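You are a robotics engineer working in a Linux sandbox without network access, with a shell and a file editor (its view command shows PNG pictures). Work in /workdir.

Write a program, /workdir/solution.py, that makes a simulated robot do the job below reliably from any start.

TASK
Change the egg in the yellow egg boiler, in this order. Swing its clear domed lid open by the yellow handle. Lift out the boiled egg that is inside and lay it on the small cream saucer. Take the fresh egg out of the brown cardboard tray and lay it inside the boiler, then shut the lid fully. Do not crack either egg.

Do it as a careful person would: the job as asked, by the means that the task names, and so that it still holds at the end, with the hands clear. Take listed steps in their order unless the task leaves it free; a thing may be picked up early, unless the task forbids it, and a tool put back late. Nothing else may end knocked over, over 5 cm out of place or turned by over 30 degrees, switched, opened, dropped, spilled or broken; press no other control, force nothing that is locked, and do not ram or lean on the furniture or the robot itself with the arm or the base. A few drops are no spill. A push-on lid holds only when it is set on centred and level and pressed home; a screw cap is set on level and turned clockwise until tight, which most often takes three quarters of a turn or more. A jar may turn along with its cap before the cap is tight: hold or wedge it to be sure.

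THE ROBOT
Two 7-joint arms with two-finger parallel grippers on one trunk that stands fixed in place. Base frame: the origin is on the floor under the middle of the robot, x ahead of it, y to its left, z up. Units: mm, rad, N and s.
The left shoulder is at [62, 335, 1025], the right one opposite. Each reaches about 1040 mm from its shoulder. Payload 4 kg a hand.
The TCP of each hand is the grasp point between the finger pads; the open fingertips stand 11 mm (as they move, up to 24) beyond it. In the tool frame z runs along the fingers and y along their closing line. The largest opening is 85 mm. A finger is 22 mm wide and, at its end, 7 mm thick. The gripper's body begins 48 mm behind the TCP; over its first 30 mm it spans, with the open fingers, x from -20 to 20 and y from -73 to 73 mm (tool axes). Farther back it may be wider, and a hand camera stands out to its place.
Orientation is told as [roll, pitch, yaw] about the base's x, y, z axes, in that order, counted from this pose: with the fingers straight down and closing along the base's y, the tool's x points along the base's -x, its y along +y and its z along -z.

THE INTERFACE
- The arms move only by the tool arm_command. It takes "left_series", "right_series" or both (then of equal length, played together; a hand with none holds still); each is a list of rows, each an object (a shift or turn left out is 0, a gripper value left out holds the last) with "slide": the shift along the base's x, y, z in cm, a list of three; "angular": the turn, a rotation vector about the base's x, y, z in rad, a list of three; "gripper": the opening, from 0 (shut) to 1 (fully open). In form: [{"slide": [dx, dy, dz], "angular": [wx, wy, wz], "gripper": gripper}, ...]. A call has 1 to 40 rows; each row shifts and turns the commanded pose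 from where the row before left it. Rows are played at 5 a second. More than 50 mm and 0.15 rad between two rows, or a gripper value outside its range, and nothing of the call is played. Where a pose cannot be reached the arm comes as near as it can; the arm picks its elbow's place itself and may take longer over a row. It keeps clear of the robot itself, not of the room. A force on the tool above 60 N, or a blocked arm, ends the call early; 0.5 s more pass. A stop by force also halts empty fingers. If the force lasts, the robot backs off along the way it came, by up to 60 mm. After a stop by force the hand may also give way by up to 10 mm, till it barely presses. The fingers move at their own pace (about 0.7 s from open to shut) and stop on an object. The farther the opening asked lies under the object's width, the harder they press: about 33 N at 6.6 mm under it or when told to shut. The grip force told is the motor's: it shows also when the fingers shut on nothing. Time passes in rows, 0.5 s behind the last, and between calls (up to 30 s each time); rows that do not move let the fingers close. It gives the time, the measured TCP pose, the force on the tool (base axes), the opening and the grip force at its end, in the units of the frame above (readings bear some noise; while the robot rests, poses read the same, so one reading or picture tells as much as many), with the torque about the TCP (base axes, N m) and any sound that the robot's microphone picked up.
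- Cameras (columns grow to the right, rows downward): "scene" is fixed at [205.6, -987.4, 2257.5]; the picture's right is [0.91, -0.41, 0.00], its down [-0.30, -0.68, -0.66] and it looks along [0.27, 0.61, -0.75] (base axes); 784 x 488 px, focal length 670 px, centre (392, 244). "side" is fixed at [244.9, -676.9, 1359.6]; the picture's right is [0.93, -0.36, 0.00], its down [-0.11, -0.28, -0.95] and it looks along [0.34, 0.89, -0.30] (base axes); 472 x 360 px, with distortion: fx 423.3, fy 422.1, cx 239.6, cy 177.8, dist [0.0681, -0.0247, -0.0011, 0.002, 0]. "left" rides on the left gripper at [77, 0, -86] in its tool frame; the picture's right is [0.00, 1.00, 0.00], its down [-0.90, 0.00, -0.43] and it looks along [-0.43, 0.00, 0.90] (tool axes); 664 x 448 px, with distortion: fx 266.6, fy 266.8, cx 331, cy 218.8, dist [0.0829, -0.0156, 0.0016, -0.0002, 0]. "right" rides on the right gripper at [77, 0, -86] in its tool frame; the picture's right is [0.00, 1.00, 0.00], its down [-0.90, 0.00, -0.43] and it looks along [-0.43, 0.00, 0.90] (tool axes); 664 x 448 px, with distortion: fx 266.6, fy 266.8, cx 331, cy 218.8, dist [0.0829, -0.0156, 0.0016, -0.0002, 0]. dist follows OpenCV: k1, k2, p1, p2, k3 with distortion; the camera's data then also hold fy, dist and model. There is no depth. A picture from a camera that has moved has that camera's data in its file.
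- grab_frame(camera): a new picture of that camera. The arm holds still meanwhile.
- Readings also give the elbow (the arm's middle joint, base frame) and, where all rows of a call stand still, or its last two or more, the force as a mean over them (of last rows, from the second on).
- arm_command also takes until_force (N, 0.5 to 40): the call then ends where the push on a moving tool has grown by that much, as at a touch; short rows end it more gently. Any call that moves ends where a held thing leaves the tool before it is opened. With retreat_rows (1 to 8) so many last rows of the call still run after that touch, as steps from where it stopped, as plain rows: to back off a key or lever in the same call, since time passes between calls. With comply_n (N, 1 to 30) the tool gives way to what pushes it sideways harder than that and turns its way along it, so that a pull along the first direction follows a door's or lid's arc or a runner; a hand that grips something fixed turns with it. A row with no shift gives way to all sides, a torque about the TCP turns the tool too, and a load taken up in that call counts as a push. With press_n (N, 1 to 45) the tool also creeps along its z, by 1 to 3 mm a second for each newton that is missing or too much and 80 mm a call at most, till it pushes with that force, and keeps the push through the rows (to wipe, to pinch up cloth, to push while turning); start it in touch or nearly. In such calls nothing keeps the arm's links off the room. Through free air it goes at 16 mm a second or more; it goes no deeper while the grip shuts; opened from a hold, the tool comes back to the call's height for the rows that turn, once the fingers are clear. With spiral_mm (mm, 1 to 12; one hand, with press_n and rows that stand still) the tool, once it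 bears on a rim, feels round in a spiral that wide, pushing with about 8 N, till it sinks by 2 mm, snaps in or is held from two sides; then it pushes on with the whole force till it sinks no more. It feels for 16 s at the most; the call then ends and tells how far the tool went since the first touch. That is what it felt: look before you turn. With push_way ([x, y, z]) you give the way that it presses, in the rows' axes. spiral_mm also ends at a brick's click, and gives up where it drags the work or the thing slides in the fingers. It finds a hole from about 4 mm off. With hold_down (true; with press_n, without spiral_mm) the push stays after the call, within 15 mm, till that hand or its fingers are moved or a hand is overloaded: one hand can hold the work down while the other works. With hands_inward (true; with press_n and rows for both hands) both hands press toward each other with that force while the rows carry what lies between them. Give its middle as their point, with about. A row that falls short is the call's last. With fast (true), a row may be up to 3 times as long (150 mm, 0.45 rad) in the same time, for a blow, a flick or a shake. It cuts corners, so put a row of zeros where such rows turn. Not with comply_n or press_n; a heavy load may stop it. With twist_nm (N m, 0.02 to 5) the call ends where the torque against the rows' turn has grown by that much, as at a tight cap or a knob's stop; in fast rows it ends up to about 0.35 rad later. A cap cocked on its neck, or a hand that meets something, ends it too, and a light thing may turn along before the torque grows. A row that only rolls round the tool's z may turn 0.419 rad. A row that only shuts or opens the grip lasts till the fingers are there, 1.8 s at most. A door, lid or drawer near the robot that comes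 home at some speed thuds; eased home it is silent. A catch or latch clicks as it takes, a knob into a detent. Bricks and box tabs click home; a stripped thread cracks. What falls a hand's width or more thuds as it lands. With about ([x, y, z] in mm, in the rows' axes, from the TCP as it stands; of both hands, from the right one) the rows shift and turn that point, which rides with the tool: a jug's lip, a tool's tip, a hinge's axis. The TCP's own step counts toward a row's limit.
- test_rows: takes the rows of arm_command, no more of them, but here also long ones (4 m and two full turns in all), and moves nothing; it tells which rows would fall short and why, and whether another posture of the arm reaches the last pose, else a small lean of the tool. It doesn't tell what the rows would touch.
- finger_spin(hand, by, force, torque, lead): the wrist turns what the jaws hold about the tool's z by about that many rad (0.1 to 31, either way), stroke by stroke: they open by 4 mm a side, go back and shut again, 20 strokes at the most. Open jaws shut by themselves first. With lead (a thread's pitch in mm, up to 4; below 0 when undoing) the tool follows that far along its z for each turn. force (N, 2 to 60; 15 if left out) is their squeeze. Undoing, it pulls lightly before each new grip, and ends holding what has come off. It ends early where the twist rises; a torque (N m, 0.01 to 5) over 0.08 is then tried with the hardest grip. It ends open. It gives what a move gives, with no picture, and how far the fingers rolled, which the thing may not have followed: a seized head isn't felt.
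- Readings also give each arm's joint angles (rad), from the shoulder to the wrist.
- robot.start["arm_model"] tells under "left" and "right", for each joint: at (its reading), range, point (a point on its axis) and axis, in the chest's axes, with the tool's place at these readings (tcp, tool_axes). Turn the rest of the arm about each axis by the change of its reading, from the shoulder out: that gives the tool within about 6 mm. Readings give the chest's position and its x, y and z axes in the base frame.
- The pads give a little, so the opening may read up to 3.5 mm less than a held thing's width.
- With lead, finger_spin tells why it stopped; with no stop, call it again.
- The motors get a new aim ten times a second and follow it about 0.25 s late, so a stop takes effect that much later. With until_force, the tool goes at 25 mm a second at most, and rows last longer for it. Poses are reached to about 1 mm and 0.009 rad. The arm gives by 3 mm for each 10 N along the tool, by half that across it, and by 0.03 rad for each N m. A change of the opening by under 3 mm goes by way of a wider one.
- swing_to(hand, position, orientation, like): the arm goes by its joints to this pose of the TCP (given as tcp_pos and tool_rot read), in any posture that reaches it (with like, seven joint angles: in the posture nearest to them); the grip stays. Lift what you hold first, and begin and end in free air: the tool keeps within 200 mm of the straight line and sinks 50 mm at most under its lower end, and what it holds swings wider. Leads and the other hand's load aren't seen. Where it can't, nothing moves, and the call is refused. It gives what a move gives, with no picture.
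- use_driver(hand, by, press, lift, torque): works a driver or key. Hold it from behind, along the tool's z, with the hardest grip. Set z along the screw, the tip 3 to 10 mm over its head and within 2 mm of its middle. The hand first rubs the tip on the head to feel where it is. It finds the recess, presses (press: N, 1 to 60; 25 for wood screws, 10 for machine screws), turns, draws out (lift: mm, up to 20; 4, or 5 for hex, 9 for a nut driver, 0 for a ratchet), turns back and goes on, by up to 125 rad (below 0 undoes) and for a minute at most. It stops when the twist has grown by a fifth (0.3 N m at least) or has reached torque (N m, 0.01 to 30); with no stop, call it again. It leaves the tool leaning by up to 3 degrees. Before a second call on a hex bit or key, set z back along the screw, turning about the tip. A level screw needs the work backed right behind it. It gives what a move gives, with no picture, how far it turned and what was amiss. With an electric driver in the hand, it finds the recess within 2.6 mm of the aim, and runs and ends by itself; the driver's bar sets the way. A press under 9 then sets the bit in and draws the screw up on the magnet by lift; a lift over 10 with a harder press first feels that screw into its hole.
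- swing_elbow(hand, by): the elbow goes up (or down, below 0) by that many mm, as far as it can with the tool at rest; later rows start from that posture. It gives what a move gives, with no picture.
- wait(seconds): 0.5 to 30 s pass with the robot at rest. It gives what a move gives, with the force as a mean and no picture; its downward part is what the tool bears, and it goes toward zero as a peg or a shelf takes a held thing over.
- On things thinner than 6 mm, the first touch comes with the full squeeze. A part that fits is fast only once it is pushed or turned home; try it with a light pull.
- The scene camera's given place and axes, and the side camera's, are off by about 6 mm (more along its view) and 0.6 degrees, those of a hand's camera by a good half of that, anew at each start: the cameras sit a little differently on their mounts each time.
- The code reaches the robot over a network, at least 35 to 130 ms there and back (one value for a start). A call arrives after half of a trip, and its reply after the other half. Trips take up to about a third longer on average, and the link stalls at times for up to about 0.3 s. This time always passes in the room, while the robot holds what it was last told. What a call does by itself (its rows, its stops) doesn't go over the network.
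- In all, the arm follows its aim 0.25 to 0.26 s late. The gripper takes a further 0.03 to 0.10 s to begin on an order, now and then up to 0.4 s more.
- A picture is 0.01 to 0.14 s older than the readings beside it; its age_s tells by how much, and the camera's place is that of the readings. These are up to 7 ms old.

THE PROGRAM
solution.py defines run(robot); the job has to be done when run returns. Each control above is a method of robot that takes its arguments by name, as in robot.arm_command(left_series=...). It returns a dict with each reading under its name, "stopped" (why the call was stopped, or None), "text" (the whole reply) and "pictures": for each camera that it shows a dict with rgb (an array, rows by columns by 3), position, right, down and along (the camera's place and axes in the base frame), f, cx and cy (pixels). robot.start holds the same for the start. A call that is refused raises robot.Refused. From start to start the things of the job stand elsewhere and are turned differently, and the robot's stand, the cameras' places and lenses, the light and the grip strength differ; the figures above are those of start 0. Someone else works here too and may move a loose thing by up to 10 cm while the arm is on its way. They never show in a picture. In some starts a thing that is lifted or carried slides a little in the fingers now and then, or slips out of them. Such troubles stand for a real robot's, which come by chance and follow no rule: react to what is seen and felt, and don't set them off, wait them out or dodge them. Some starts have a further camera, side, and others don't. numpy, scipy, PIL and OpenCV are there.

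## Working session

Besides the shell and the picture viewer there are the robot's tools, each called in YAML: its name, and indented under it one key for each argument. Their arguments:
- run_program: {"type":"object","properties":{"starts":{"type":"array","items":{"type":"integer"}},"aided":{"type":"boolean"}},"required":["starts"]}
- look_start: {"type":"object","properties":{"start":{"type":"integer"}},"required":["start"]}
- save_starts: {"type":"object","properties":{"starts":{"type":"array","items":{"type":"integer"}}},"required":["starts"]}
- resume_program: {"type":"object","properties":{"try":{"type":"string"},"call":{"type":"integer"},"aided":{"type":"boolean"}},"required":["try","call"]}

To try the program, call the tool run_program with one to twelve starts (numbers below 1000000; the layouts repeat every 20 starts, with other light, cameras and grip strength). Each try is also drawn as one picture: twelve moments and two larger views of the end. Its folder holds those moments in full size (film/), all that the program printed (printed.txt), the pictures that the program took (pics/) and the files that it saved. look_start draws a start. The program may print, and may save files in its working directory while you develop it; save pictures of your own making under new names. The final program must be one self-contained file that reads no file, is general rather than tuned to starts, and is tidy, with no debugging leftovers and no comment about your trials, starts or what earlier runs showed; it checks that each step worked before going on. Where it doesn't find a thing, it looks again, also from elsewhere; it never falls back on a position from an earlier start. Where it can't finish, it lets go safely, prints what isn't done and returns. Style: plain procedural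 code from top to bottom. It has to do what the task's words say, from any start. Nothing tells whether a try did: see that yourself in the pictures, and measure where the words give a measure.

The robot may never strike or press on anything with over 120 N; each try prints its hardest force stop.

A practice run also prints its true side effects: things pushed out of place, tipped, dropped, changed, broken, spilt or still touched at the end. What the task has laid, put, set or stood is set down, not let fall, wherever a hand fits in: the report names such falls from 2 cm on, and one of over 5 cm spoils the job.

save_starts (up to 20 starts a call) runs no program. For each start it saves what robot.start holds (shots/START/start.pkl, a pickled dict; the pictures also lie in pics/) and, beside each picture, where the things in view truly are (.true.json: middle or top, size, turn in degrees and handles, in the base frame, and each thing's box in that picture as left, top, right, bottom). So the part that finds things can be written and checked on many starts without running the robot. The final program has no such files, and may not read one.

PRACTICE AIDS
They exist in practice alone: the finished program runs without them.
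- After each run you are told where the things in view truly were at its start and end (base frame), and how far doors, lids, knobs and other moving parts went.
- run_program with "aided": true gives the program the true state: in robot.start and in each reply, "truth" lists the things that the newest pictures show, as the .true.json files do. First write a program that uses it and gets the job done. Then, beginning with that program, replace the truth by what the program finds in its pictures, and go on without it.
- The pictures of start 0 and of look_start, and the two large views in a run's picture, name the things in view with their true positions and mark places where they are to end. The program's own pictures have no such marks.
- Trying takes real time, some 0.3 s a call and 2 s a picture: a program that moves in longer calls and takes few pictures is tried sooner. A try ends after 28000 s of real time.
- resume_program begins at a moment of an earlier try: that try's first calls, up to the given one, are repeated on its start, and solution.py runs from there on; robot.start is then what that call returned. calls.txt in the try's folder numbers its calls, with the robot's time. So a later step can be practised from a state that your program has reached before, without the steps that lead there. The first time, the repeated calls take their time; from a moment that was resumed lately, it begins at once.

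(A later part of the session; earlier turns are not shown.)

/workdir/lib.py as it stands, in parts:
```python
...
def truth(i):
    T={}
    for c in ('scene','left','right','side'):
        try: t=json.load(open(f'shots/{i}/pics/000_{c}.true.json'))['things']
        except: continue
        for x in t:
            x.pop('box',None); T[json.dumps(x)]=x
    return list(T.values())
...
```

run_program:
  starts: [5]
  aided: true

```text
start 5: the program ran to its end; ended at 57 s after 50 calls; force stops 0; side effects: egg boiler lid is still touched; picture: runs/008_start5/film.png
truly, at the start (base frame, mm): egg boiler lid middle [733.0, -10.0, 1058.0], turned to 22.7 degrees (shut 0.0, open 100.0); egg middle [765.0, -8.0, 984.0], turned 85.0 degrees; saucer top [461.0, 124.0, 905.0], turned -30.0 degrees; egg middle [439.0, -92.0, 924.0], turned -20.0 degrees; egg boiler top [710.0, -10.0, 945.0], turned -90.0 degrees; saucer middle [461.0, 124.0, 911.0], turned -30.0 degrees; egg tray middle [470.0, -130.0, 915.0], turned 90.0 degrees; pressure cooker switch middle [563.0, 310.0, 935.0], turned to -0.0 degrees (shut 0.0, open 40.0); milk jug middle [479.0, -380.0, 968.0], turned -180.0 degrees; pressure cooker lid middle [709.0, 310.0, 1105.0], turned to -0.0 degrees (shut 0.0, open 98.0); egg boiler switch middle [599.0, -10.0, 915.0], turned to -0.0 degrees (shut 0.0, open 40.0); pressure cooker lock middle [740.0, 310.0, 1136.0], turned to 0.0 degrees (shut 0.0, open 90.0)
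truly, at the end (base frame, mm): egg boiler lid middle [774.0, -5.0, 1081.0], turned to 48.5 degrees (shut 0.0, open 100.0); egg middle [764.0, -4.0, 984.0], turned 85.0 degrees; saucer top [461.0, 124.0, 905.0], turned -30.0 degrees; egg middle [439.0, -92.0, 924.0], turned -20.0 degrees; egg boiler top [709.0, -7.0, 945.0], turned -88.0 degrees; egg boiler socket switch middle [981.0, -10.0, 1106.0], turned to 40.0 degrees (shut 0.0, open 40.0); egg boiler plug middle [986.0, -10.0, 1070.0], turned -90.0 degrees; egg boiler middle [708.0, -7.0, 938.0], turned -88.0 degrees; egg boiler cord middle [917.0, -6.0, 938.0]; frother jug middle [700.0, -268.0, 1000.0], turned -120.0 degrees; egg boiler switch middle [599.0, -10.0, 915.0], turned to -0.0 degrees (shut 0.0, open 40.0); milk frother middle [701.0, -250.0, 924.0], turned -90.0 degrees; milk frother cord middle [909.0, -250.0, 936.0]; milk frother switch middle [619.0, -272.0, 915.0], turned to -0.0 degrees (shut 0.0, open 40.0); pressure cooker lock middle [740.0, 310.0, 1136.0], turned to 0.0 degrees (shut 0.0, open 90.0); pressure cooker lid middle [709.0, 310.0, 1105.0], turned to -0.0 degrees (shut 0.0, open 98.0)
truly, parts that move: egg boiler lid turns from 0 (shut) to 100 (open) degrees: 22.7 at the start, 22.5 to 92.1 on the way, 48.5 at the end; pressure cooker switch turns from 0 (shut) to 40 (open) degrees: -0 at the start, -0 to -0 on the way, -0 at the end; pressure cooker lid turns from 0 (shut) to 98 (open) degrees: -0 at the start, -0 to -0 on the way, -0 at the end; egg boiler switch turns from 0 (shut) to 40 (open) degrees: -0 at the start, -0 to -0 on the way, -0 at the end; pressure cooker lock turns from 0 (shut) to 90 (open) degrees: 0 at the start, 0 to 0 on the way, 0 at the end; milk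 frother switch turns from 0 (shut) to 40 (open) degrees: -0 at the start, -0 to -0 on the way, -0 at the end; egg boiler socket switch turns from 0 (shut) to 40 (open) degrees: 40 at the start, 40 to 40 on the way, 40 at the end; milk frother socket switch turns from 0 (shut) to 40 (open) degrees: 40 at the start, 40 to 40 on the way, 40 at the end
 [0.0, 1.0, 0.0])] eggs [([765.0, -8.0, 984.0], 84.0, 21), ([439.0, -92.0, 924.0], -20.0, 96)]
 t 32.6 pos [ 857.1  -46.5 1119.1] err [-0.3 -0.2 -1.3] rot err 0.008 F [0.6, -0.7, 2.0] w 17.0 1.2 stop None q -0.02 1.23 -0.57 0.17 -0.55 1.27 0.03
[0.0, 0.6, 0.0]
    lid [(75.8, [804.0, -10.0, 980.0], [0.0, 1.0, 0.0])] eggs [([765.0, -8.0, 984.0], 84.0, 21), ([439.0, -92.0, 924.0], -20.0, 96)]
 t 35.8 pos [ 872.9  -46.1 1113.5] err [0.3 0.3 1. ] rot err 0.006 F [-0.1, -0.3, 1.0] w 17.0 0.7 stop None q -0.02 1.22 -0.55 0.22 -0.55 1.19 -0.08
[0.4, 0.0, 0.9]
    lid [(81.7, [804.0, -10.0, 980.0], [0.0, 1.0, 0.0])] eggs [([765.0, -8.0, 984.0], 84.0, 21), ([439.0, -92.0, 924.0], -20.0, 96)]
 t 39.0 pos [ 885.1  -47.6 1105.9] err [ 0.1 -1.1  1.8] rot err 0.006 F [1.8, -0.1, 3.8] w 17.0 0.0 stop None q -0.02 1.23 -0.54 0.22 -0.55 1.15 -0.16
[1.9, -0.6, 2.7]
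    lid [(87.2, [804.0, -10.0, 980.0], [0.0, 1.0, 0.0])] eggs [([765.0, -8.0, 984.0], 84.0, 21), ([439.0, -92.0, 924.0], -20.0, 96)]
 t 42.3 pos [ 897.1  -49.7 1097.8] err [ 0.7 -3.1  3.3] rot err 0.003 F [5.3, -3.2, 5.9] w 17.0 0.0 stop None q -0.01 1.25 -0.53 0.19 -0.55 1.13 -0.27
[4.7, -3.0, 5.0]
    lid [(92.1, [804.0, -10.0, 980.0], [0.0, 1.0, 0.0])] eggs [([765.0, -8.0, 984.0], 84.0, 21), ([439.0, -92.0, 924.0], -20.0, 96)]
 t 45.6 pos [ 868.5  -44.1 1113.1] err [ 0.1  2.3 -1.8] rot err 0.003 F [2.6, -2.4, 2.3] w 17.2 1.1 stop None q -0.02 1.22 -0.56 0.21 -0.55 1.21 -0.04
[2.3, -1.0, 2.7]
    lid [(81.2, [802.0, -8.0, 980.0], [-0.01, 1.0, 0.0])] eggs [([763.0, -7.0, 984.0], 84.0, 22), ([439.0, -92.0, 924.0], -20.0, 96)]
 t 49.2 pos [ 832.2  -43.7 1124. ] err [-1.7  2.4 -4.2] rot err 0.009 F [0.2, 0.2, 0.7] w 17.0 0.1 stop None q -0.07 1.15 -0.61 0.36 -0.56 1.23 0.22
[-0.4, -0.9, 0.5]
    lid [(68.3, [802.0, -8.0, 980.0], [-0.01, 1.0, 0.0])] eggs [([763.0, -7.0, 984.0], 84.0, 22), ([439.0, -92.0, 924.0], -20.0, 96)]
 t 52.4 pos [ 808.8  -46.4 1131.9] err [ 0.1 -0.6  0.1] rot err 0.006 F [0.2, -0.7, -2.2] w 17.0 0.6 stop None q -0.15 1.04 -0.66 0.61 -0.57 1.11 0.45
[0.5, -0.5, -0.3]
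    lid [(58.7, [803.0, -6.0, 980.0], [-0.02, 1.0, 0.0])] eggs [([764.0, -6.0, 984.0], 84.0, 23), ([439.0, -92.0, 924.0], -20.0, 96)]
 t 55.6 pos [ 783.7  -45.1 1131.4] err [0.5 0.4 0.4] rot err 0.003 F [0.9, -0.1, -2.2] w 17.0 0.9 stop None q -0.21 0.98 -0.71 0.79 -0.57 1.03 0.65
[-0.2, 0.5, -1.2]
    lid [(48.5, [803.0, -4.0, 980.0], [-0.03, 1.0, 0.0])] eggs [([764.0, -4.0, 984.0], 85.0, 23), ([439.0, -92.0, 924.0], -20.0, 96)]
```

```bash
cd /workdir; d=$(ls -d runs/* | tail -1); sed -n '14,29p' $d/printed.txt | cut -c1-120; ls $d/pics/*.png | xargs -n1 basename | tr '\n' ' '
```

```text
    lid [(46.8, [804.0, -10.0, 980.0], [0.0, 1.0, 0.0])] eggs [([765.0, -8.0, 984.0], 84.0, 21), ([439.0, -92.0, 924.0],
 t 23.0 pos [ 788.5  -46.  1132.6] err [ 0.7 -0.4  1.2] rot err 0.003 F [0.0, 0.0, -0.1] w 33.7 0.1 stop None q -0.20 0.
    lid [(46.8, [804.0, -10.0, 980.0], [0.0, 1.0, 0.0])] eggs [([765.0, -8.0, 984.0], 84.0, 21), ([439.0, -92.0, 924.0],
grip 17 t 24.5 F [-0.5, -0.6, 0.3] w 16.9 0.1 stop None
 t 26.1 pos [ 808.2  -46.3 1132.8] err [-0.5 -0.5  1. ] rot err 0.007 F [-0.3, 0.7, 2.6] w 17.4 1.5 stop None q -0.15 1.
[-0.2, 0.9, 2.1]
    lid [(54.3, [804.0, -10.0, 980.0], [0.0, 1.0, 0.0])] eggs [([765.0, -8.0, 984.0], 84.0, 21), ([439.0, -92.0, 924.0],
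 t 29.3 pos [ 834.1  -46.8 1128.1] err [ 0.2 -0.7 -0.1] rot err 0.007 F [-0.1, 0.3, 2.9] w 17.4 1.5 stop None q -0.07 1.
[0.1, 0.7, 2.9]
    lid [(65.2, [804.0, -10.0, 980.0], [0.0, 1.0, 0.0])] eggs [([765.0, -8.0, 984.0], 84.0, 21), ([439.0, -92.0, 924.0],
 t 32.6 pos [ 857.1  -46.5 1119.1] err [-0.3 -0.2 -1.3] rot err 0.008 F [0.6, -0.7, 2.0] w 17.0 1.2 stop None q -0.02 1.
[0.0, 0.6, 0.0]
    lid [(75.8, [804.0, -10.0, 980.0], [0.0, 1.0, 0.0])] eggs [([765.0, -8.0, 984.0], 84.0, 21), ([439.0, -92.0, 924.0],
 t 35.8 pos [ 872.9  -46.1 1113.5] err [0.3 0.3 1. ] rot err 0.006 F [-0.1, -0.3, 1.0] w 17.0 0.7 stop None q -0.02 1.22
[0.4, 0.0, 0.9]
    lid [(81.7, [804.0, -10.0, 980.0], [0.0, 1.0, 0.0])] eggs [([765.0, -8.0, 984.0], 84.0, 21), ([439.0, -92.0, 924.0],
000_left.png 000_right.png 000_scene.png 000_side.png 004_right.png 006_right.png 008_right.png 014_right.png 017_right.png 019_right.png 020_scene.png 024_right.png 028_right.png 031_right.png 035_right.png 038_right.png 042_right.png 043_scene.png 044_side.png 047_right.png 051_right.png 054_right.png 058_right.png 
```

```bash
cd /workdir; ls; ls runs; cat head.py; cat lib.py
```

```text
geo.py
head.py
kin.py
lib.py
mont.py
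opt1.py
opt2.py
opt3.py
opt4.py
ov.py
pics
runs
shots
solution.py
start0
t.py
tmp
002_start4
003_start4
004_start4
005_start4
006_start5
007_start5
008_start5
import numpy as np, cv2, pickle, json
from scipy.spatial.transform import Rotation as Rot
np.set_printoptions(precision=1,suppress=True,linewidth=200)
R0=np.diag([-1.,1.,-1.])
S={};FL=np.diag([-1.,-1,1])
def upd(r):
    S['r']=r; return r
def pose(h):
    r=S['r']; return np.array(r[h+'_tcp_pos'],float), Rot.from_euler('xyz',r[h+'_tool_rot']).as_matrix()@R0
def frame(z,y):
    z=np.array(z,float);z/=np.linalg.norm(z);y=np.array(y,float);y=y-z*(y@z);y/=np.linalg.norm(y)
    return np.column_stack([np.cross(y,z),y,z])
def rows_to(p,R,p1,R1,step=40,turn=0.12,grip=None):
    w=Rot.from_matrix(R1@R.T).as_rotvec();d=np.array(p1,float)-p
    n=max(1,int(np.ceil(max(np.linalg.norm(d)/step,np.linalg.norm(w)/turn))))
    rows=[{'slide':list(map(float,d/n/10)),'angular':list(map(float,w/n))} for _ in range(n)]
    if grip is not None:
        for r in rows:r['gripper']=float(grip)
    return rows
def go(robot,h,way,step=40,turn=0.12,grip=None,tag='',**kw):
    p,R=pose(h);rows=[]
    for p1,R1 in way:
        rows+=rows_to(p,R,p1,R1,step,turn,grip);p,R=np.array(p1,float),R1
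    for i in range(0,len(rows),40):
        r=upd(robot.arm_command(**{h+'_series':rows[i:i+40]},**kw))
        if r['stopped']:break
    q,Q=pose(h)
    print(tag,'t',r['clock'],'pos',q,'err',q-p,'rot err %.3f'%np.linalg.norm(Rot.from_matrix(Q@R.T).as_rotvec()),'F',r[h+'_force'],'w',r[h+'_width'],r[h+'_gripper_force'],'stop',r['stopped'],'q',' '.join('%.2f'%x for x in r[h+'_joint angles']),)
    if not kw and (r['stopped'] or np.linalg.norm(q-p)>8): raise RuntimeError('short')
    return r
def grip(robot,h,mm,n=3,tag='grip'):
    r=upd(robot.arm_command(**{h+'_series':[{'gripper':float(mm/85)}]*n}))
    print(tag,mm,'t',r['clock'],'F',r[h+'_force'],'w',r[h+'_width'],r[h+'_gripper_force'],'stop',r['stopped'])
    return r
def tr(r,name,key='centre'):
    t=r.get('truth',[])
    if isinstance(t,dict):t=t.get('things',t)
    return [x for x in t if x['name']==name and key in x]
def show(r):
    for x in tr(r,'egg'):print('   egg',x['centre'],x['yaw'],x['tilt'])
    for x in tr(r,'egg boiler lid'):print('   lid',x['now'],x['handles'])
def campose(c,target,y=(0,1,0)):
    a=np.array(target,float)-c;a/=np.linalg.norm(a)
    Rc=frame(a,y)
    R=Rc@Rot.from_euler('y',np.arcsin(0.4315)).as_matrix()
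    return np.array(c,float)-R@np.array([77,0,-86.]),R
def snap(robot,c='right',quiet=False):
    r=robot.grab_frame(camera=c);S['pic']=r
    if not quiet: show(r)
    return r
def Lm(th):
    t=np.radians(th);return np.array([[-np.cos(t),0,np.sin(t)],[0,1,0],[np.sin(t),0,np.cos(t)]])
def tipz(w):
    dy=37-(85.4-w)/2; return 11+np.sqrt(57.5**2-dy**2)-44
def pitched(a):
    a=np.radians(a);return frame([np.sin(a),0,-np.cos(a)],[0,1,0])
def lidang(robot,c='scene'):
    r=robot.grab_frame(camera=c);show(r);return tr(r,'egg boiler lid')[0]['now']
def state(robot,c='right'):
    r=robot.grab_frame(camera=c)
    print('    lid',[(x['now'],x['pivot'],x['axis']) for x in tr(r,'egg boiler lid')],'eggs',[(x['centre'],x['yaw'],x['tilt']) for x in tr(r,'egg')])
    return r
SH={'right':np.array([62,-335,1025.]),'left':np.array([62,335,1025.])}
def lidframe(r):
    lid=tr(r,'egg boiler lid')[0];piv=np.array(lid['pivot']);piv[2]=980
    b=tr(r,'egg boiler','top')
    ax=lid['axis'];yaw=np.arctan2(-ax[0],ax[1])
    return piv,Rot.from_euler('z',yaw).as_matrix(),lid['now']
def across(piv,Y,th,beta,back=0):
    R=Y@pitched(-(th+beta))@FL;return piv+Y@Lm(th)@np.array([115,0,81])-R[:,2]*(tipz(61)-14+back),R
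def fork(piv,Y,th,back=0,el=24,ty=-20,hh=95,w=16,reach=727):
    L=Y@Lm(th);e=np.radians(el)
    for az in np.radians(np.arange(74,30,-0.5)):
        u=np.array([-np.cos(e)*np.cos(az),-np.cos(e)*np.sin(az),np.sin(e)])
        p=piv+L@np.array([115,ty,hh])+u*tipz(w)
        if np.linalg.norm(p+309.5*u-SH['right'])<reach:break
    return p+u*back,frame(-u,-np.cross(u,L[:,2]))
def fork(piv,Y,th,back=0,el=22,dep=10,cx=4,w=17,reach=729):
    L=Y@Lm(th);e=np.radians(el)
    for az in np.radians(np.arange(73,30,-0.25)):
        u=np.array([-np.cos(e)*np.cos(az),-np.cos(e)*np.sin(az),np.sin(e)])
        R=frame(-u,-np.cross(u,L[:,2]))
        p=piv+L@np.array([115,-23,87])-R@[-cx,0,tipz(w)-dep]
        if np.linalg.norm(p+309.5*u-SH['right'])<reach:break
    return p+u*back,R
import cv2,numpy as np,json,pickle
def load(i): return pickle.load(open(f'shots/{i}/start.pkl','rb'))
def truth(i):
    T={}
    for c in ('scene','left','right','side'):
        try: t=json.load(open(f'shots/{i}/pics/000_{c}.true.json'))['things']
        except: continue
        for x in t:
            x.pop('box',None); T[json.dumps(x)]=x
    return list(T.values())
def K(p): return np.array([[p['f'],0,p['cx']],[0,p.get('fy',p['f']),p['cy']],[0,0,1.]])
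def R(p): return np.array([p['right'],p['down'],p['along']],float)
def proj(p,P):
    P=(np.atleast_2d(P)-np.array(p['position']))@R(p).T
    return cv2.projectPoints(P.astype(float),np.zeros(3),np.zeros(3),K(p),np.array(p.get('dist',np.zeros(5)),float))[0].reshape(-1,2)
def rays(p,uv):
    n=cv2.undistortPoints(np.array(uv,float).reshape(-1,1,2),K(p),np.array(p.get('dist',np.zeros(5)),float)).reshape(-1,2)
    d=np.c_[n,np.ones(len(n))]@R(p); return d/np.linalg.norm(d,axis=1)[:,None]
def onplane(p,uv,ax,v):
    d=rays(p,uv);o=np.array(p['position']);return o+d*((v-o[ax])/d[:,ax])[:,None]
def loadpic(base):
    p=json.load(open(base+'.json'));p['rgb']=cv2.imread(base+'.png')[:,:,::-1].copy();return p
```

```bash
cd /workdir; cat geo.py; cat kin.py; cat ov.py; cat t.py; cat mont.py; diff head.py solution.py
```

```text
import numpy as np
from scipy.spatial.transform import Rotation as Rot
def box(c,h,R=np.eye(3),d=5):
    g=[np.linspace(-a,a,max(2,int(2*a/d)+1)) for a in h]
    P=np.stack(np.meshgrid(*g,indexing='ij'),-1).reshape(-1,3)
    P=P[(np.abs(np.abs(P)-h)<1e-6).any(1)]
    return P@R.T+c
def link(a,b,hx,t):
    a=np.array([0,*a]);b=np.array([0,*b]);d=b-a;L=np.linalg.norm(d);z=d/L;x=np.array([1.,0,0]);y=np.cross(z,x)
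    return box((a+b)/2,np.array([hx,t,L/2+t*0.7]),np.column_stack([x,y,z]))
def tipz(w):
    dy=37-(85.4-w)/2; return 11+np.sqrt(57.5**2-dy**2)-44
def gripper(w):
    T=138.4;dy=37-(85.4-w)/2;dz=np.sqrt(57.5**2-dy**2)
    piv=np.array([13.2+dy,60.9+dz-T]);out=piv+[18,-6.5]
    ang=np.arctan2(37,44)-np.arctan2(dy,dz);ang*=0.8/0.795
    drv=np.array([30.6+31.5*np.cos(ang)+3.76*np.sin(ang),54.9+31.5*np.sin(ang)-3.76*np.cos(ang)-T])
    tz=tipz(w)
    pad=box(np.array([0,w/2+3.7,tz-18.75]),np.array([11,3.7,18.75]),d=4)
    F=[link([w/2+9,tz-12],[w/2+10,tz-40],7.5,3.5),link(piv,out,13.5,6),link([13.2,60.9-T],piv,19.5,5.5),link(out,drv,13.5,6),link([30.6,54.9-T],drv,10,6)]
    F=np.vstack(F);F=np.vstack([F,F*[1,-1,1]]);pad=np.vstack([pad,pad*[1,-1,1]])
    a=np.linspace(0,2*np.pi,30,endpoint=False)
    B=[np.c_[r*np.cos(a),r*np.sin(a),z+0*a] for z,r in[(-88,37.5),(-100,37.5),(-115,38),(-135,40),(-150,46),(-180,46),(-220,44),(-260,44),(-310,50)]]
    B.append(box(np.array([0,0,-76]),np.array([20,36,12]),d=8))
    B.append(box(np.array([-45,0,-102]),np.array([11,12,18]),d=8))
    B.append(box(np.array([83,0,-98]),np.array([15,15,15]),Rot.from_euler('y',-0.446).as_matrix(),d=8))
    B.append(box(np.array([65,0,-160]),np.array([25,45,12]),d=12))
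    return pad,F,np.vstack(B)
PROF=np.array([[0,-4],[85,-4],[84,28],[58,60],[0,60]],float)
def sd_lid(Q): # lid frame f,y,h from pivot
    r=np.hypot(Q[:,0]-94,Q[:,1]);p=np.c_[r,Q[:,2]];d=[];s=[]
    for a,b in zip(PROF[:-1],PROF[1:]):
        e=b-a;t=np.clip((p-a)@e/(e@e),0,1);d.append(np.linalg.norm(p-a-t[:,None]*e,axis=1));n=np.array([e[1],-e[0]])/np.linalg.norm(e);s.append((p-a)@n)
    s=np.max(s,0);return np.where(s>0,np.min(d,0),s)
def Lm(th):
    t=np.radians(th);return np.array([[-np.cos(t),0,np.sin(t)],[0,1,0],[np.sin(t),0,np.cos(t)]]).T  # cols f,y,h (symmetric)
def frame(z,y):
    z=np.array(z,float);z/=np.linalg.norm(z);y=np.array(y,float);y=y-z*(y@z);y/=np.linalg.norm(y)
    return np.column_stack([np.cross(y,z),y,z])
HC=np.array([[115,-25,h] for h in np.arange(62,84,3)]+[[115,-17-8*np.cos(a),83+8*np.sin(a)] for a in np.linspace(0,np.pi/2,5)]+[[115,y,91] for y in np.arange(-14,1,3)])
HC=np.vstack([HC,HC*[1,-1,1]])
def sd_handle(Q): return np.min(np.linalg.norm(Q[:,None]-HC[None],axis=2),1)-5.5
SH=np.array([62,-335,1025.])
def room(P,B):
    d=[B[0]+265-P[:,0],np.maximum(1524-P[:,2],B[0]-20-P[:,0]),np.maximum(np.hypot(P[:,0]-B[0]+10,P[:,1]-B[1]+258)-55,P[:,2]-1060),
       np.maximum(np.hypot(P[:,0]-B[0],P[:,1]-B[1]-320)-140,P[:,2]-1150),np.maximum(np.hypot(P[:,0]-B[0],P[:,1]-B[1])-85,P[:,2]-975),P[:,2]-900]
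    return np.min(d,0)
import numpy as np,pickle
from scipy.spatial.transform import Rotation as Rot
from scipy.optimize import least_squares
AM=pickle.load(open('shots/0/start.pkl','rb'))['arm_model']
def fk(h,q):
    m=AM[h];R=np.eye(3);t=np.array([0,0,1025.]);pts=[]
    for a,p,ax,qq in zip(m['at'],m['point'],m['axis'],q):
        p=np.array(p);pts.append(R@p+t);Q=Rot.from_rotvec(np.array(ax)/np.linalg.norm(ax)*(qq-a)).as_matrix()
        t=t+R@(p-Q@p);R=R@Q
    return R@np.array(m['tcp'])+t,R@np.array(m['tool_axes']).T,np.array(pts)
def ik(h,p,R,q0,q3=None):
    def f(q):
        a,A,P=fk(h,q);return np.r_[(a-p)/300,Rot.from_matrix(A@R.T).as_rotvec(),(q[2]-(q0[2] if q3 is None else q3))*0.05]
    s=least_squares(f,q0);return s.x,np.linalg.norm(s.fun[:6])
from lib import *
def lidpt(piv,th,f,y,h):
    th=np.radians(th);f,y,h=np.broadcast_arrays(f,y,h)
    return np.array(piv)+np.stack([-f*np.cos(th)+h*np.sin(th),y,f*np.sin(th)+h*np.cos(th)],-1)
def over(base,curves,center,s=110,z=3.4):
    p=loadpic(base);c=proj(p,center)[0]
    M=np.array([[z,0,z*(s-c[0])],[0,z,z*(s-c[1])]])
    im=cv2.warpAffine(p['rgb'][:,:,::-1].copy(),M,(int(2*s*z),int(2*s*z)),flags=cv2.INTER_CUBIC)
    for C,col in curves:
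        uv=proj(p,C)*z+M[:,2]
        for q in uv: cv2.circle(im,(int(q[0]*16),int(q[1]*16)),16,col,-1,cv2.LINE_AA,4)
    return im
if __name__=='__main__':
    a=np.linspace(0,2*np.pi,90);piv=[754,-10,980];cur=[]
    cur.append((np.c_[660+85*np.cos(a),-10+85*np.sin(a),975+0*a],(255,0,0)))
    cur.append((np.c_[660+79*np.cos(a),-10+79*np.sin(a),975+0*a],(255,0,0)))
    for r,h in((85,-3),(89,25),(62,60)): cur.append((lidpt(piv,22.7,94+r*np.cos(a),r*np.sin(a),h),(0,0,255)))
    t=np.linspace(0,1,12)
    cur.append((lidpt(piv,22.7,115,-25+50*t,91),(255,0,0)))
    for y in(-25,25):cur.append((lidpt(piv,22.7,115,y,60+31*t),(255,0,0)))
    for x in(-37.5,-12.5,12.5,37.5): cur.append((np.c_[660+x+0*t,-10-50+100*t,963+0*t],(0,255,0)))
    d='runs/003_start4/pics/'
    ims=[over(d+n,cur,[680,-10,1030],s=140 if 'right' in n else 100,z=2.6 if 'right' in n else 3.64) for n in('009_right','012_right','015_right','000_scene')]
    cv2.imwrite('tmp/a.png',np.vstack([np.hstack(ims[:2]),np.hstack(ims[2:])]))
from ov import *
import geo
def toolpose(p):
    Rc=R(p).T # cols right,down,along
    s,c=0.4315,0.9021
    M=np.array([[0,-c,-s],[1,0,0],[0,-s,c]]) # cols in tool
    Rt=Rc@M.T;return np.array(p['position'])-Rt@[77,0,-86],Rt
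def padedges(w):
    t=np.linspace(0,1,10)[:,None];tz=geo.tipz(w);E=[]
    for s in(1,-1):
        c=np.array([[11,s*w/2,tz-37.5],[11,s*w/2,tz],[-11,s*w/2,tz],[-11,s*w/2,tz-37.5]])
        for a,b in zip(c[:-1],c[1:]):E.append(a+(b-a)*t)
    return np.vstack(E)
d='runs/007_start5/pics/';ims=[]
for n,w,th in(('008_right',85.1,22.7),('019_right',34,46.1),('051_right',16.5,40.2),('006_right',85.1,22.7)):
    p=loadpic(d+n);tp,Rt=toolpose(p);cur=[(padedges(w)@Rt.T+tp,(0,0,255)),(lidpt([804,-10,980],th,*geo.HC.T),(255,0,0))]
    ims.append(over(d+n,cur,tp+Rt[:,2]*10,s=130 if w>80 else 65,z=2.8 if w>80 else 5.6))
    print(n,(lidpt([804,-10,980],th,115,-23,88)-tp)@Rt)
cv2.imwrite('tmp/a.png',np.vstack([np.hstack(ims[:2]),np.hstack(ims[2:])]))
import sys,cv2,numpy as np,glob,os
# mont.py cols scale files...
cols=int(sys.argv[1]);sc=float(sys.argv[2]);fs=sys.argv[3:]
ims=[]
for f in fs:
    im=cv2.imread(f);im=cv2.resize(im,None,fx=sc,fy=sc,interpolation=cv2.INTER_CUBIC if sc>1 else cv2.INTER_AREA)
    cv2.putText(im,'/'.join(f.split('/')[-3::2])[:-4],(4,14),0,0.45,(0,0,255),1);ims.append(im)
H=max(i.shape[0] for i in ims);W=max(i.shape[1] for i in ims)
ims=[cv2.copyMakeBorder(i,0,H-i.shape[0],0,W-i.shape[1],0) for i in ims]
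while len(ims)%cols: ims.append(ims[0]*0)
cv2.imwrite('tmp/a.png',np.vstack([np.hstack(ims[i:i+cols]) for i in range(0,len(ims),cols)]))
85a86,108
> def run(robot):
>     r=upd(robot.start)
>     piv,Y,th0=lidframe(r)
>     h='right'
>     go(robot,'left',[([300,300,1235],Rot.from_euler('z',0.4).as_matrix()@pitched(0))])
>     p,R=pose(h)
>     go(robot,h,[([420,-100,1200],R@Rot.from_euler('z',1.5).as_matrix()),(piv+[-240,0,180],pitched(40)@FL)],turn=0.14);state(robot)
>     go(robot,h,[across(piv,Y,th0,-85,70)]);state(robot)
>     go(robot,h,[across(piv,Y,th0,-85)],step=15);state(robot)
>     grip(robot,h,52)
>     go(robot,h,[across(piv,Y,a,-85) for a in np.linspace(th0,47,12)[1:]],step=8)
>     grip(robot,h,75)
>     go(robot,h,[across(piv,Y,47,-85,60)],step=15)
>     piv,Y,th=lidframe(state(robot))
>     p,R=fork(piv,Y,th,60)
>     r=go(robot,h,[(p+[-20,0,50],R),(p,R)],grip=34/85);state(robot)
>     go(robot,h,[fork(piv,Y,th)],step=12);state(robot);snap(robot,'scene',True)
>     grip(robot,h,17)
>     for a in (55,65,75,82,88,94):
>         r=go(robot,h,[fork(piv,Y,t) for t in np.linspace(th,a,6)[1:]],step=8);th=a;print(robot.wait(seconds=1)['right_force']);state(robot)
>     snap(robot,'scene',True);snap(robot,'side',True)
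>     for a in (80,65,55,45):
>         r=go(robot,h,[fork(piv,Y,t) for t in np.linspace(th,a,6)[1:]],step=8);th=a;print(robot.wait(seconds=1)['right_force']);state(robot)
```

View /workdir/start0/pics/000_scene.png

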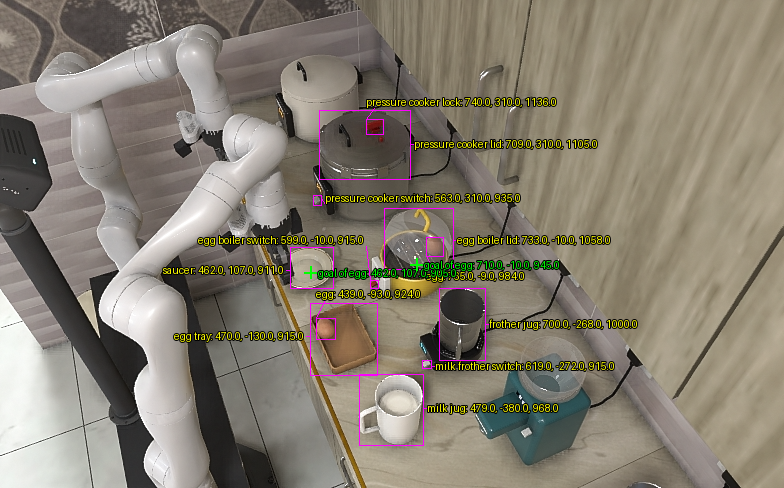

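```bash
cd /workdir; ls runs/008_start5 runs/008_start5/pics | head -70; python3 -c "
from lib import *
for i in range(20):
    T=truth(i)
    print(i,[(x['name'][:10],x.get('centre',x.get('top')),x.get('yaw')) for x in T if x['name'] in('egg','saucer','egg tray','small saucer') or 'sauc' in x['name'] or 'tray' in x['name']])
print(truth(0))
"
```

```text
runs/008_start5:
calls.txt
film
film.png
pics
printed.txt
solution.py

runs/008_start5/pics:
000_left.json
000_left.png
000_right.json
000_right.png
000_scene.json
000_scene.png
000_side.json
000_side.png
004_right.json
004_right.png
006_right.json
006_right.png
008_right.json
008_right.png
014_right.json
014_right.png
017_right.json
017_right.png
019_right.json
019_right.png
020_scene.json
020_scene.png
024_right.json
024_right.png
028_right.json
028_right.png
031_right.json
031_right.png
035_right.json
035_right.png
038_right.json
038_right.png
042_right.json
042_right.png
043_scene.json
043_scene.png
044_side.json
044_side.png
047_right.json
047_right.png
051_right.json
051_right.png
054_right.json
054_right.png
058_right.json
058_right.png
0 [('egg', [765.0, -9.0, 984.0], 85.0), ('saucer', [462.0, 107.0, 905.0], -160.0), ('egg', [439.0, -93.0, 924.0], -20.0), ('egg tray', [470.0, -130.0, 915.0], 90.0), ('saucer', [462.0, 107.0, 911.0], -160.0)]
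1 [('egg', [715.0, -8.0, 984.0], 85.0), ('saucer', [396.0, 209.0, 905.0], 109.0), ('egg', [389.0, -92.0, 924.0], -20.0), ('egg tray', [420.0, -130.0, 915.0], 90.0), ('saucer', [396.0, 209.0, 911.0], 109.0)]
2 [('egg', [715.0, 41.0, 984.0], 85.0), ('saucer', [425.0, 308.0, 905.0], -97.0), ('egg', [389.0, -43.0, 924.0], -20.0), ('egg tray', [420.0, -80.0, 915.0], 90.0), ('saucer', [425.0, 308.0, 911.0], -97.0)]
3 [('egg', [715.0, 42.0, 984.0], 85.0), ('saucer', [467.0, 125.0, 905.0], 168.0), ('egg', [389.0, -42.0, 924.0], -20.0), ('egg tray', [420.0, -80.0, 915.0], 90.0), ('saucer', [467.0, 125.0, 911.0], 168.0)]
4 [('egg', [715.0, -9.0, 984.0], 85.0), ('saucer', [408.0, 222.0, 905.0], -155.0), ('egg', [389.0, -93.0, 924.0], -20.0), ('egg tray', [420.0, -130.0, 915.0], 90.0), ('saucer', [408.0, 222.0, 911.0], -155.0)]
5 [('egg', [765.0, -8.0, 984.0], 85.0), ('saucer', [461.0, 124.0, 905.0], -30.0), ('egg', [439.0, -92.0, 924.0], -20.0), ('saucer', [461.0, 124.0, 911.0], -30.0), ('egg tray', [470.0, -130.0, 915.0], 90.0)]
6 [('egg', [715.0, -8.0, 984.0], 85.0), ('saucer', [437.0, 173.0, 905.0], 1.0), ('egg', [389.0, -92.0, 924.0], -20.0), ('egg tray', [420.0, -130.0, 915.0], 90.0), ('saucer', [437.0, 173.0, 911.0], 1.0)]
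7 [('egg', [715.0, 42.0, 984.0], 85.0), ('saucer', [431.0, 108.0, 905.0], -167.0), ('egg', [389.0, -42.0, 924.0], -20.0), ('egg tray', [420.0, -80.0, 915.0], 90.0), ('saucer', [431.0, 108.0, 911.0], -167.0)]
8 [('egg', [765.0, -8.0, 984.0], 85.0), ('saucer', [494.0, 67.0, 905.0], -157.0), ('egg', [439.0, -92.0, 924.0], -20.0), ('egg tray', [470.0, -130.0, 915.0], 90.0), ('saucer', [494.0, 67.0, 911.0], -157.0)]
9 [('egg', [715.0, -8.0, 984.0], 85.0), ('saucer', [398.0, 256.0, 905.0], 6.0), ('egg', [389.0, -92.0, 924.0], -20.0), ('egg tray', [420.0, -130.0, 915.0], 90.0), ('saucer', [398.0, 256.0, 911.0], 6.0)]
10 [('egg', [715.0, -9.0, 984.0], 85.0), ('saucer', [403.0, 233.0, 905.0], -46.0), ('egg', [389.0, -93.0, 924.0], -20.0), ('egg tray', [420.0, -130.0, 915.0], 90.0), ('saucer', [403.0, 233.0, 911.0], -46.0)]
11 [('egg', [665.0, -8.0, 984.0], 85.0), ('saucer', [356.0, 132.0, 905.0], 121.0), ('egg', [339.0, -92.0, 924.0], -20.0), ('saucer', [356.0, 132.0, 911.0], 121.0), ('egg tray', [370.0, -130.0, 915.0], 90.0)]
12 [('egg', [715.0, 42.0, 984.0], 85.0), ('saucer', [418.0, 232.0, 905.0], -100.0), ('egg', [389.0, -42.0, 924.0], -20.0), ('egg tray', [420.0, -80.0, 915.0], 90.0), ('saucer', [418.0, 232.0, 911.0], -100.0)]
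13 [('egg', [715.0, -59.0, 984.0], 85.0), ('saucer', [425.0, 212.0, 905.0], 81.0), ('egg', [389.0, -143.0, 924.0], -20.0), ('egg tray', [420.0, -180.0, 915.0], 90.0), ('saucer', [425.0, 212.0, 911.0], 81.0)]
14 [('egg', [765.0, -8.0, 984.0], 85.0), ('saucer', [434.0, 193.0, 905.0], 6.0), ('egg', [439.0, -92.0, 924.0], -20.0), ('egg tray', [470.0, -130.0, 915.0], 90.0), ('saucer', [434.0, 193.0, 911.0], 6.0)]
15 [('egg', [715.0, -8.0, 984.0], 85.0), ('saucer', [401.0, 91.0, 905.0], -174.0), ('egg', [389.0, -92.0, 924.0], -20.0), ('saucer', [401.0, 91.0, 911.0], -174.0), ('egg tray', [420.0, -130.0, 915.0], 90.0)]
16 [('egg', [765.0, -9.0, 984.0], 85.0), ('saucer', [459.0, 264.0, 905.0], 95.0), ('egg', [439.0, -93.0, 924.0], -20.0), ('saucer', [459.0, 264.0, 911.0], 95.0), ('egg tray', [470.0, -130.0, 915.0], 90.0)]
17 [('egg', [715.0, -9.0, 984.0], 85.0), ('saucer', [406.0, 71.0, 905.0], 70.0), ('egg', [389.0, -93.0, 924.0], -20.0), ('saucer', [406.0, 71.0, 911.0], 70.0), ('egg tray', [420.0, -130.0, 915.0], 90.0)]
18 [('egg', [715.0, -9.0, 984.0], 85.0), ('saucer', [404.0, 277.0, 905.0], -43.0), ('egg', [389.0, -93.0, 924.0], -20.0), ('egg tray', [420.0, -130.0, 915.0], 90.0), ('saucer', [404.0, 277.0, 911.0], -43.0)]
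19 [('egg', [765.0, -8.0, 984.0], 85.0), ('saucer', [451.0, 264.0, 905.0], -178.0), ('egg', [439.0, -92.0, 924.0], -20.0), ('egg tray', [470.0, -130.0, 915.0], 90.0), ('saucer', [451.0, 264.0, 911.0], -178.0)]
[{'name': 'egg boiler lid', 'centre': [733.0, -10.0, 1058.0], 'handles': [[733.0, -10.0, 1108.0]], 'moves': 'turns', 'axis': [0.0, 1.0, 0.0], 'pivot': [804.0, -10.0, 980.0], 'now': 22.7, 'shut_open': [0.0, 100.0]}, {'name': 'egg', 'centre': [765.0, -9.0, 984.0], 'size': [43.0, 43.0, 57.0], 'yaw': 85.0, 'tilt': 21, 'foot_top_z': [949.0, 1020.0]}, {'name': 'saucer', 'top': [462.0, 107.0, 905.0], 'size': [63.0, 63.0], 'yaw': -160.0}, {'name': 'egg', 'centre': [439.0, -93.0, 924.0], 'size': [43.0, 43.0, 57.0], 'yaw': -20.0, 'tilt': 96, 'foot_top_z': [894.0, 954.0]}, {'name': 'egg boiler', 'top': [710.0, -10.0, 945.0], 'size': [116.0, 116.0], 'yaw': -90.0}, {'name': 'egg tray', 'centre': [470.0, -130.0, 915.0], 'size': [160.0, 110.0, 30.0], 'yaw': 90.0, 'tilt': 0, 'foot_top_z': [900.0, 930.0]}, {'name': 'saucer', 'centre': [462.0, 107.0, 911.0], 'size': [136.0, 136.0, 22.0], 'yaw': -160.0, 'tilt': 0, 'foot_top_z': [900.0, 922.0]}, {'name': 'milk jug', 'centre': [479.0, -380.0, 968.0], 'size': [137.0, 96.0, 135.0], 'yaw': -180.0, 'tilt': 0, 'foot_top_z': [900.0, 1035.0]}, {'name': 'pressure cooker switch', 'centre': [563.0, 310.0, 935.0], 'handles': [[559.0, 310.0, 934.0]], 'moves': 'turns', 'axis': [0.0, 1.0, 0.0], 'pivot': [574.0, 310.0, 939.0], 'now': -0.0, 'shut_open': [0.0, 40.0]}, {'name': 'egg boiler switch', 'centre': [599.0, -10.0, 915.0], 'handles': [[595.0, -10.0, 914.0]], 'moves': 'turns', 'axis': [0.0, 1.0, 0.0], 'pivot': [610.0, -10.0, 919.0], 'now': -0.0, 'shut_open': [0.0, 40.0]}, {'name': 'pressure cooker lid', 'centre': [709.0, 310.0, 1105.0], 'handles':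 [[656.0, 310.0, 1149.0]], 'moves': 'turns', 'axis': [0.0, 1.0, 0.0], 'pivot': [838.0, 310.0, 1095.0], 'now': -0.0, 'shut_open': [0.0, 98.0]}, {'name': 'pressure cooker lock', 'centre': [740.0, 310.0, 1136.0], 'handles': [[740.0, 310.0, 1144.0]], 'moves': 'turns', 'axis': [0.0, 0.0, -1.0], 'pivot': [740.0, 310.0, 1124.0], 'now': 0.0, 'shut_open': [0.0, 90.0]}, {'name': 'milk frother switch', 'centre': [619.0, -272.0, 915.0], 'handles': [[615.0, -272.0, 914.0]], 'moves': 'turns', 'axis': [0.0, 1.0, 0.0], 'pivot': [630.0, -272.0, 919.0], 'now': -0.0, 'shut_open': [0.0, 40.0]}, {'name': 'frother jug', 'centre': [700.0, -268.0, 1000.0], 'size': [141.0, 100.0, 120.0], 'yaw': -120.0, 'tilt': 0, 'foot_top_z': [940.0, 1060.0]}]
```

```bash
cd /workdir; cat runs/008_start5/calls.txt | cut -c1-150 | head -60; python3 mont.py 2 1 runs/008_start5/pics/004_right.png runs/008_start5/pics/038_right.png runs/008_start5/pics/043_scene.png runs/008_start5/pics/044_side.png
```

```text
1 2.1 s arm_command
2 7.7 s arm_command
3 7.8 s grab_frame
4 9.2 s arm_command
5 9.3 s grab_frame
6 11.0 s arm_command
7 11.1 s grab_frame
8 12.6 s arm_command
9 15.4 s arm_command
10 16.8 s arm_command
11 18.1 s arm_command
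12 18.2 s grab_frame
13 21.3 s arm_command
14 21.4 s grab_frame
15 23.0 s arm_command
16 23.1 s grab_frame
17 23.1 s grab_frame
18 24.5 s arm_command
19 26.1 s arm_command
20 27.6 s wait
21 27.7 s grab_frame
22 29.3 s arm_command
23 30.8 s wait
24 30.9 s grab_frame
25 32.6 s arm_command
26 34.2 s wait
27 34.2 s grab_frame
28 35.8 s arm_command
29 37.4 s wait
30 37.5 s grab_frame
31 39.0 s arm_command
32 40.6 s wait
33 40.6 s grab_frame
34 42.3 s arm_command
35 43.8 s wait
36 43.9 s grab_frame
37 44.0 s grab_frame
38 44.0 s grab_frame
39 45.6 s arm_command
40 47.2 s wait
41 47.4 s grab_frame
42 49.2 s arm_command
43 50.7 s wait
44 50.8 s grab_frame
45 52.4 s arm_command
46 54.0 s wait
47 54.0 s grab_frame
48 55.6 s arm_command
49 57.1 s wait
50 57.2 s grab_frame
```

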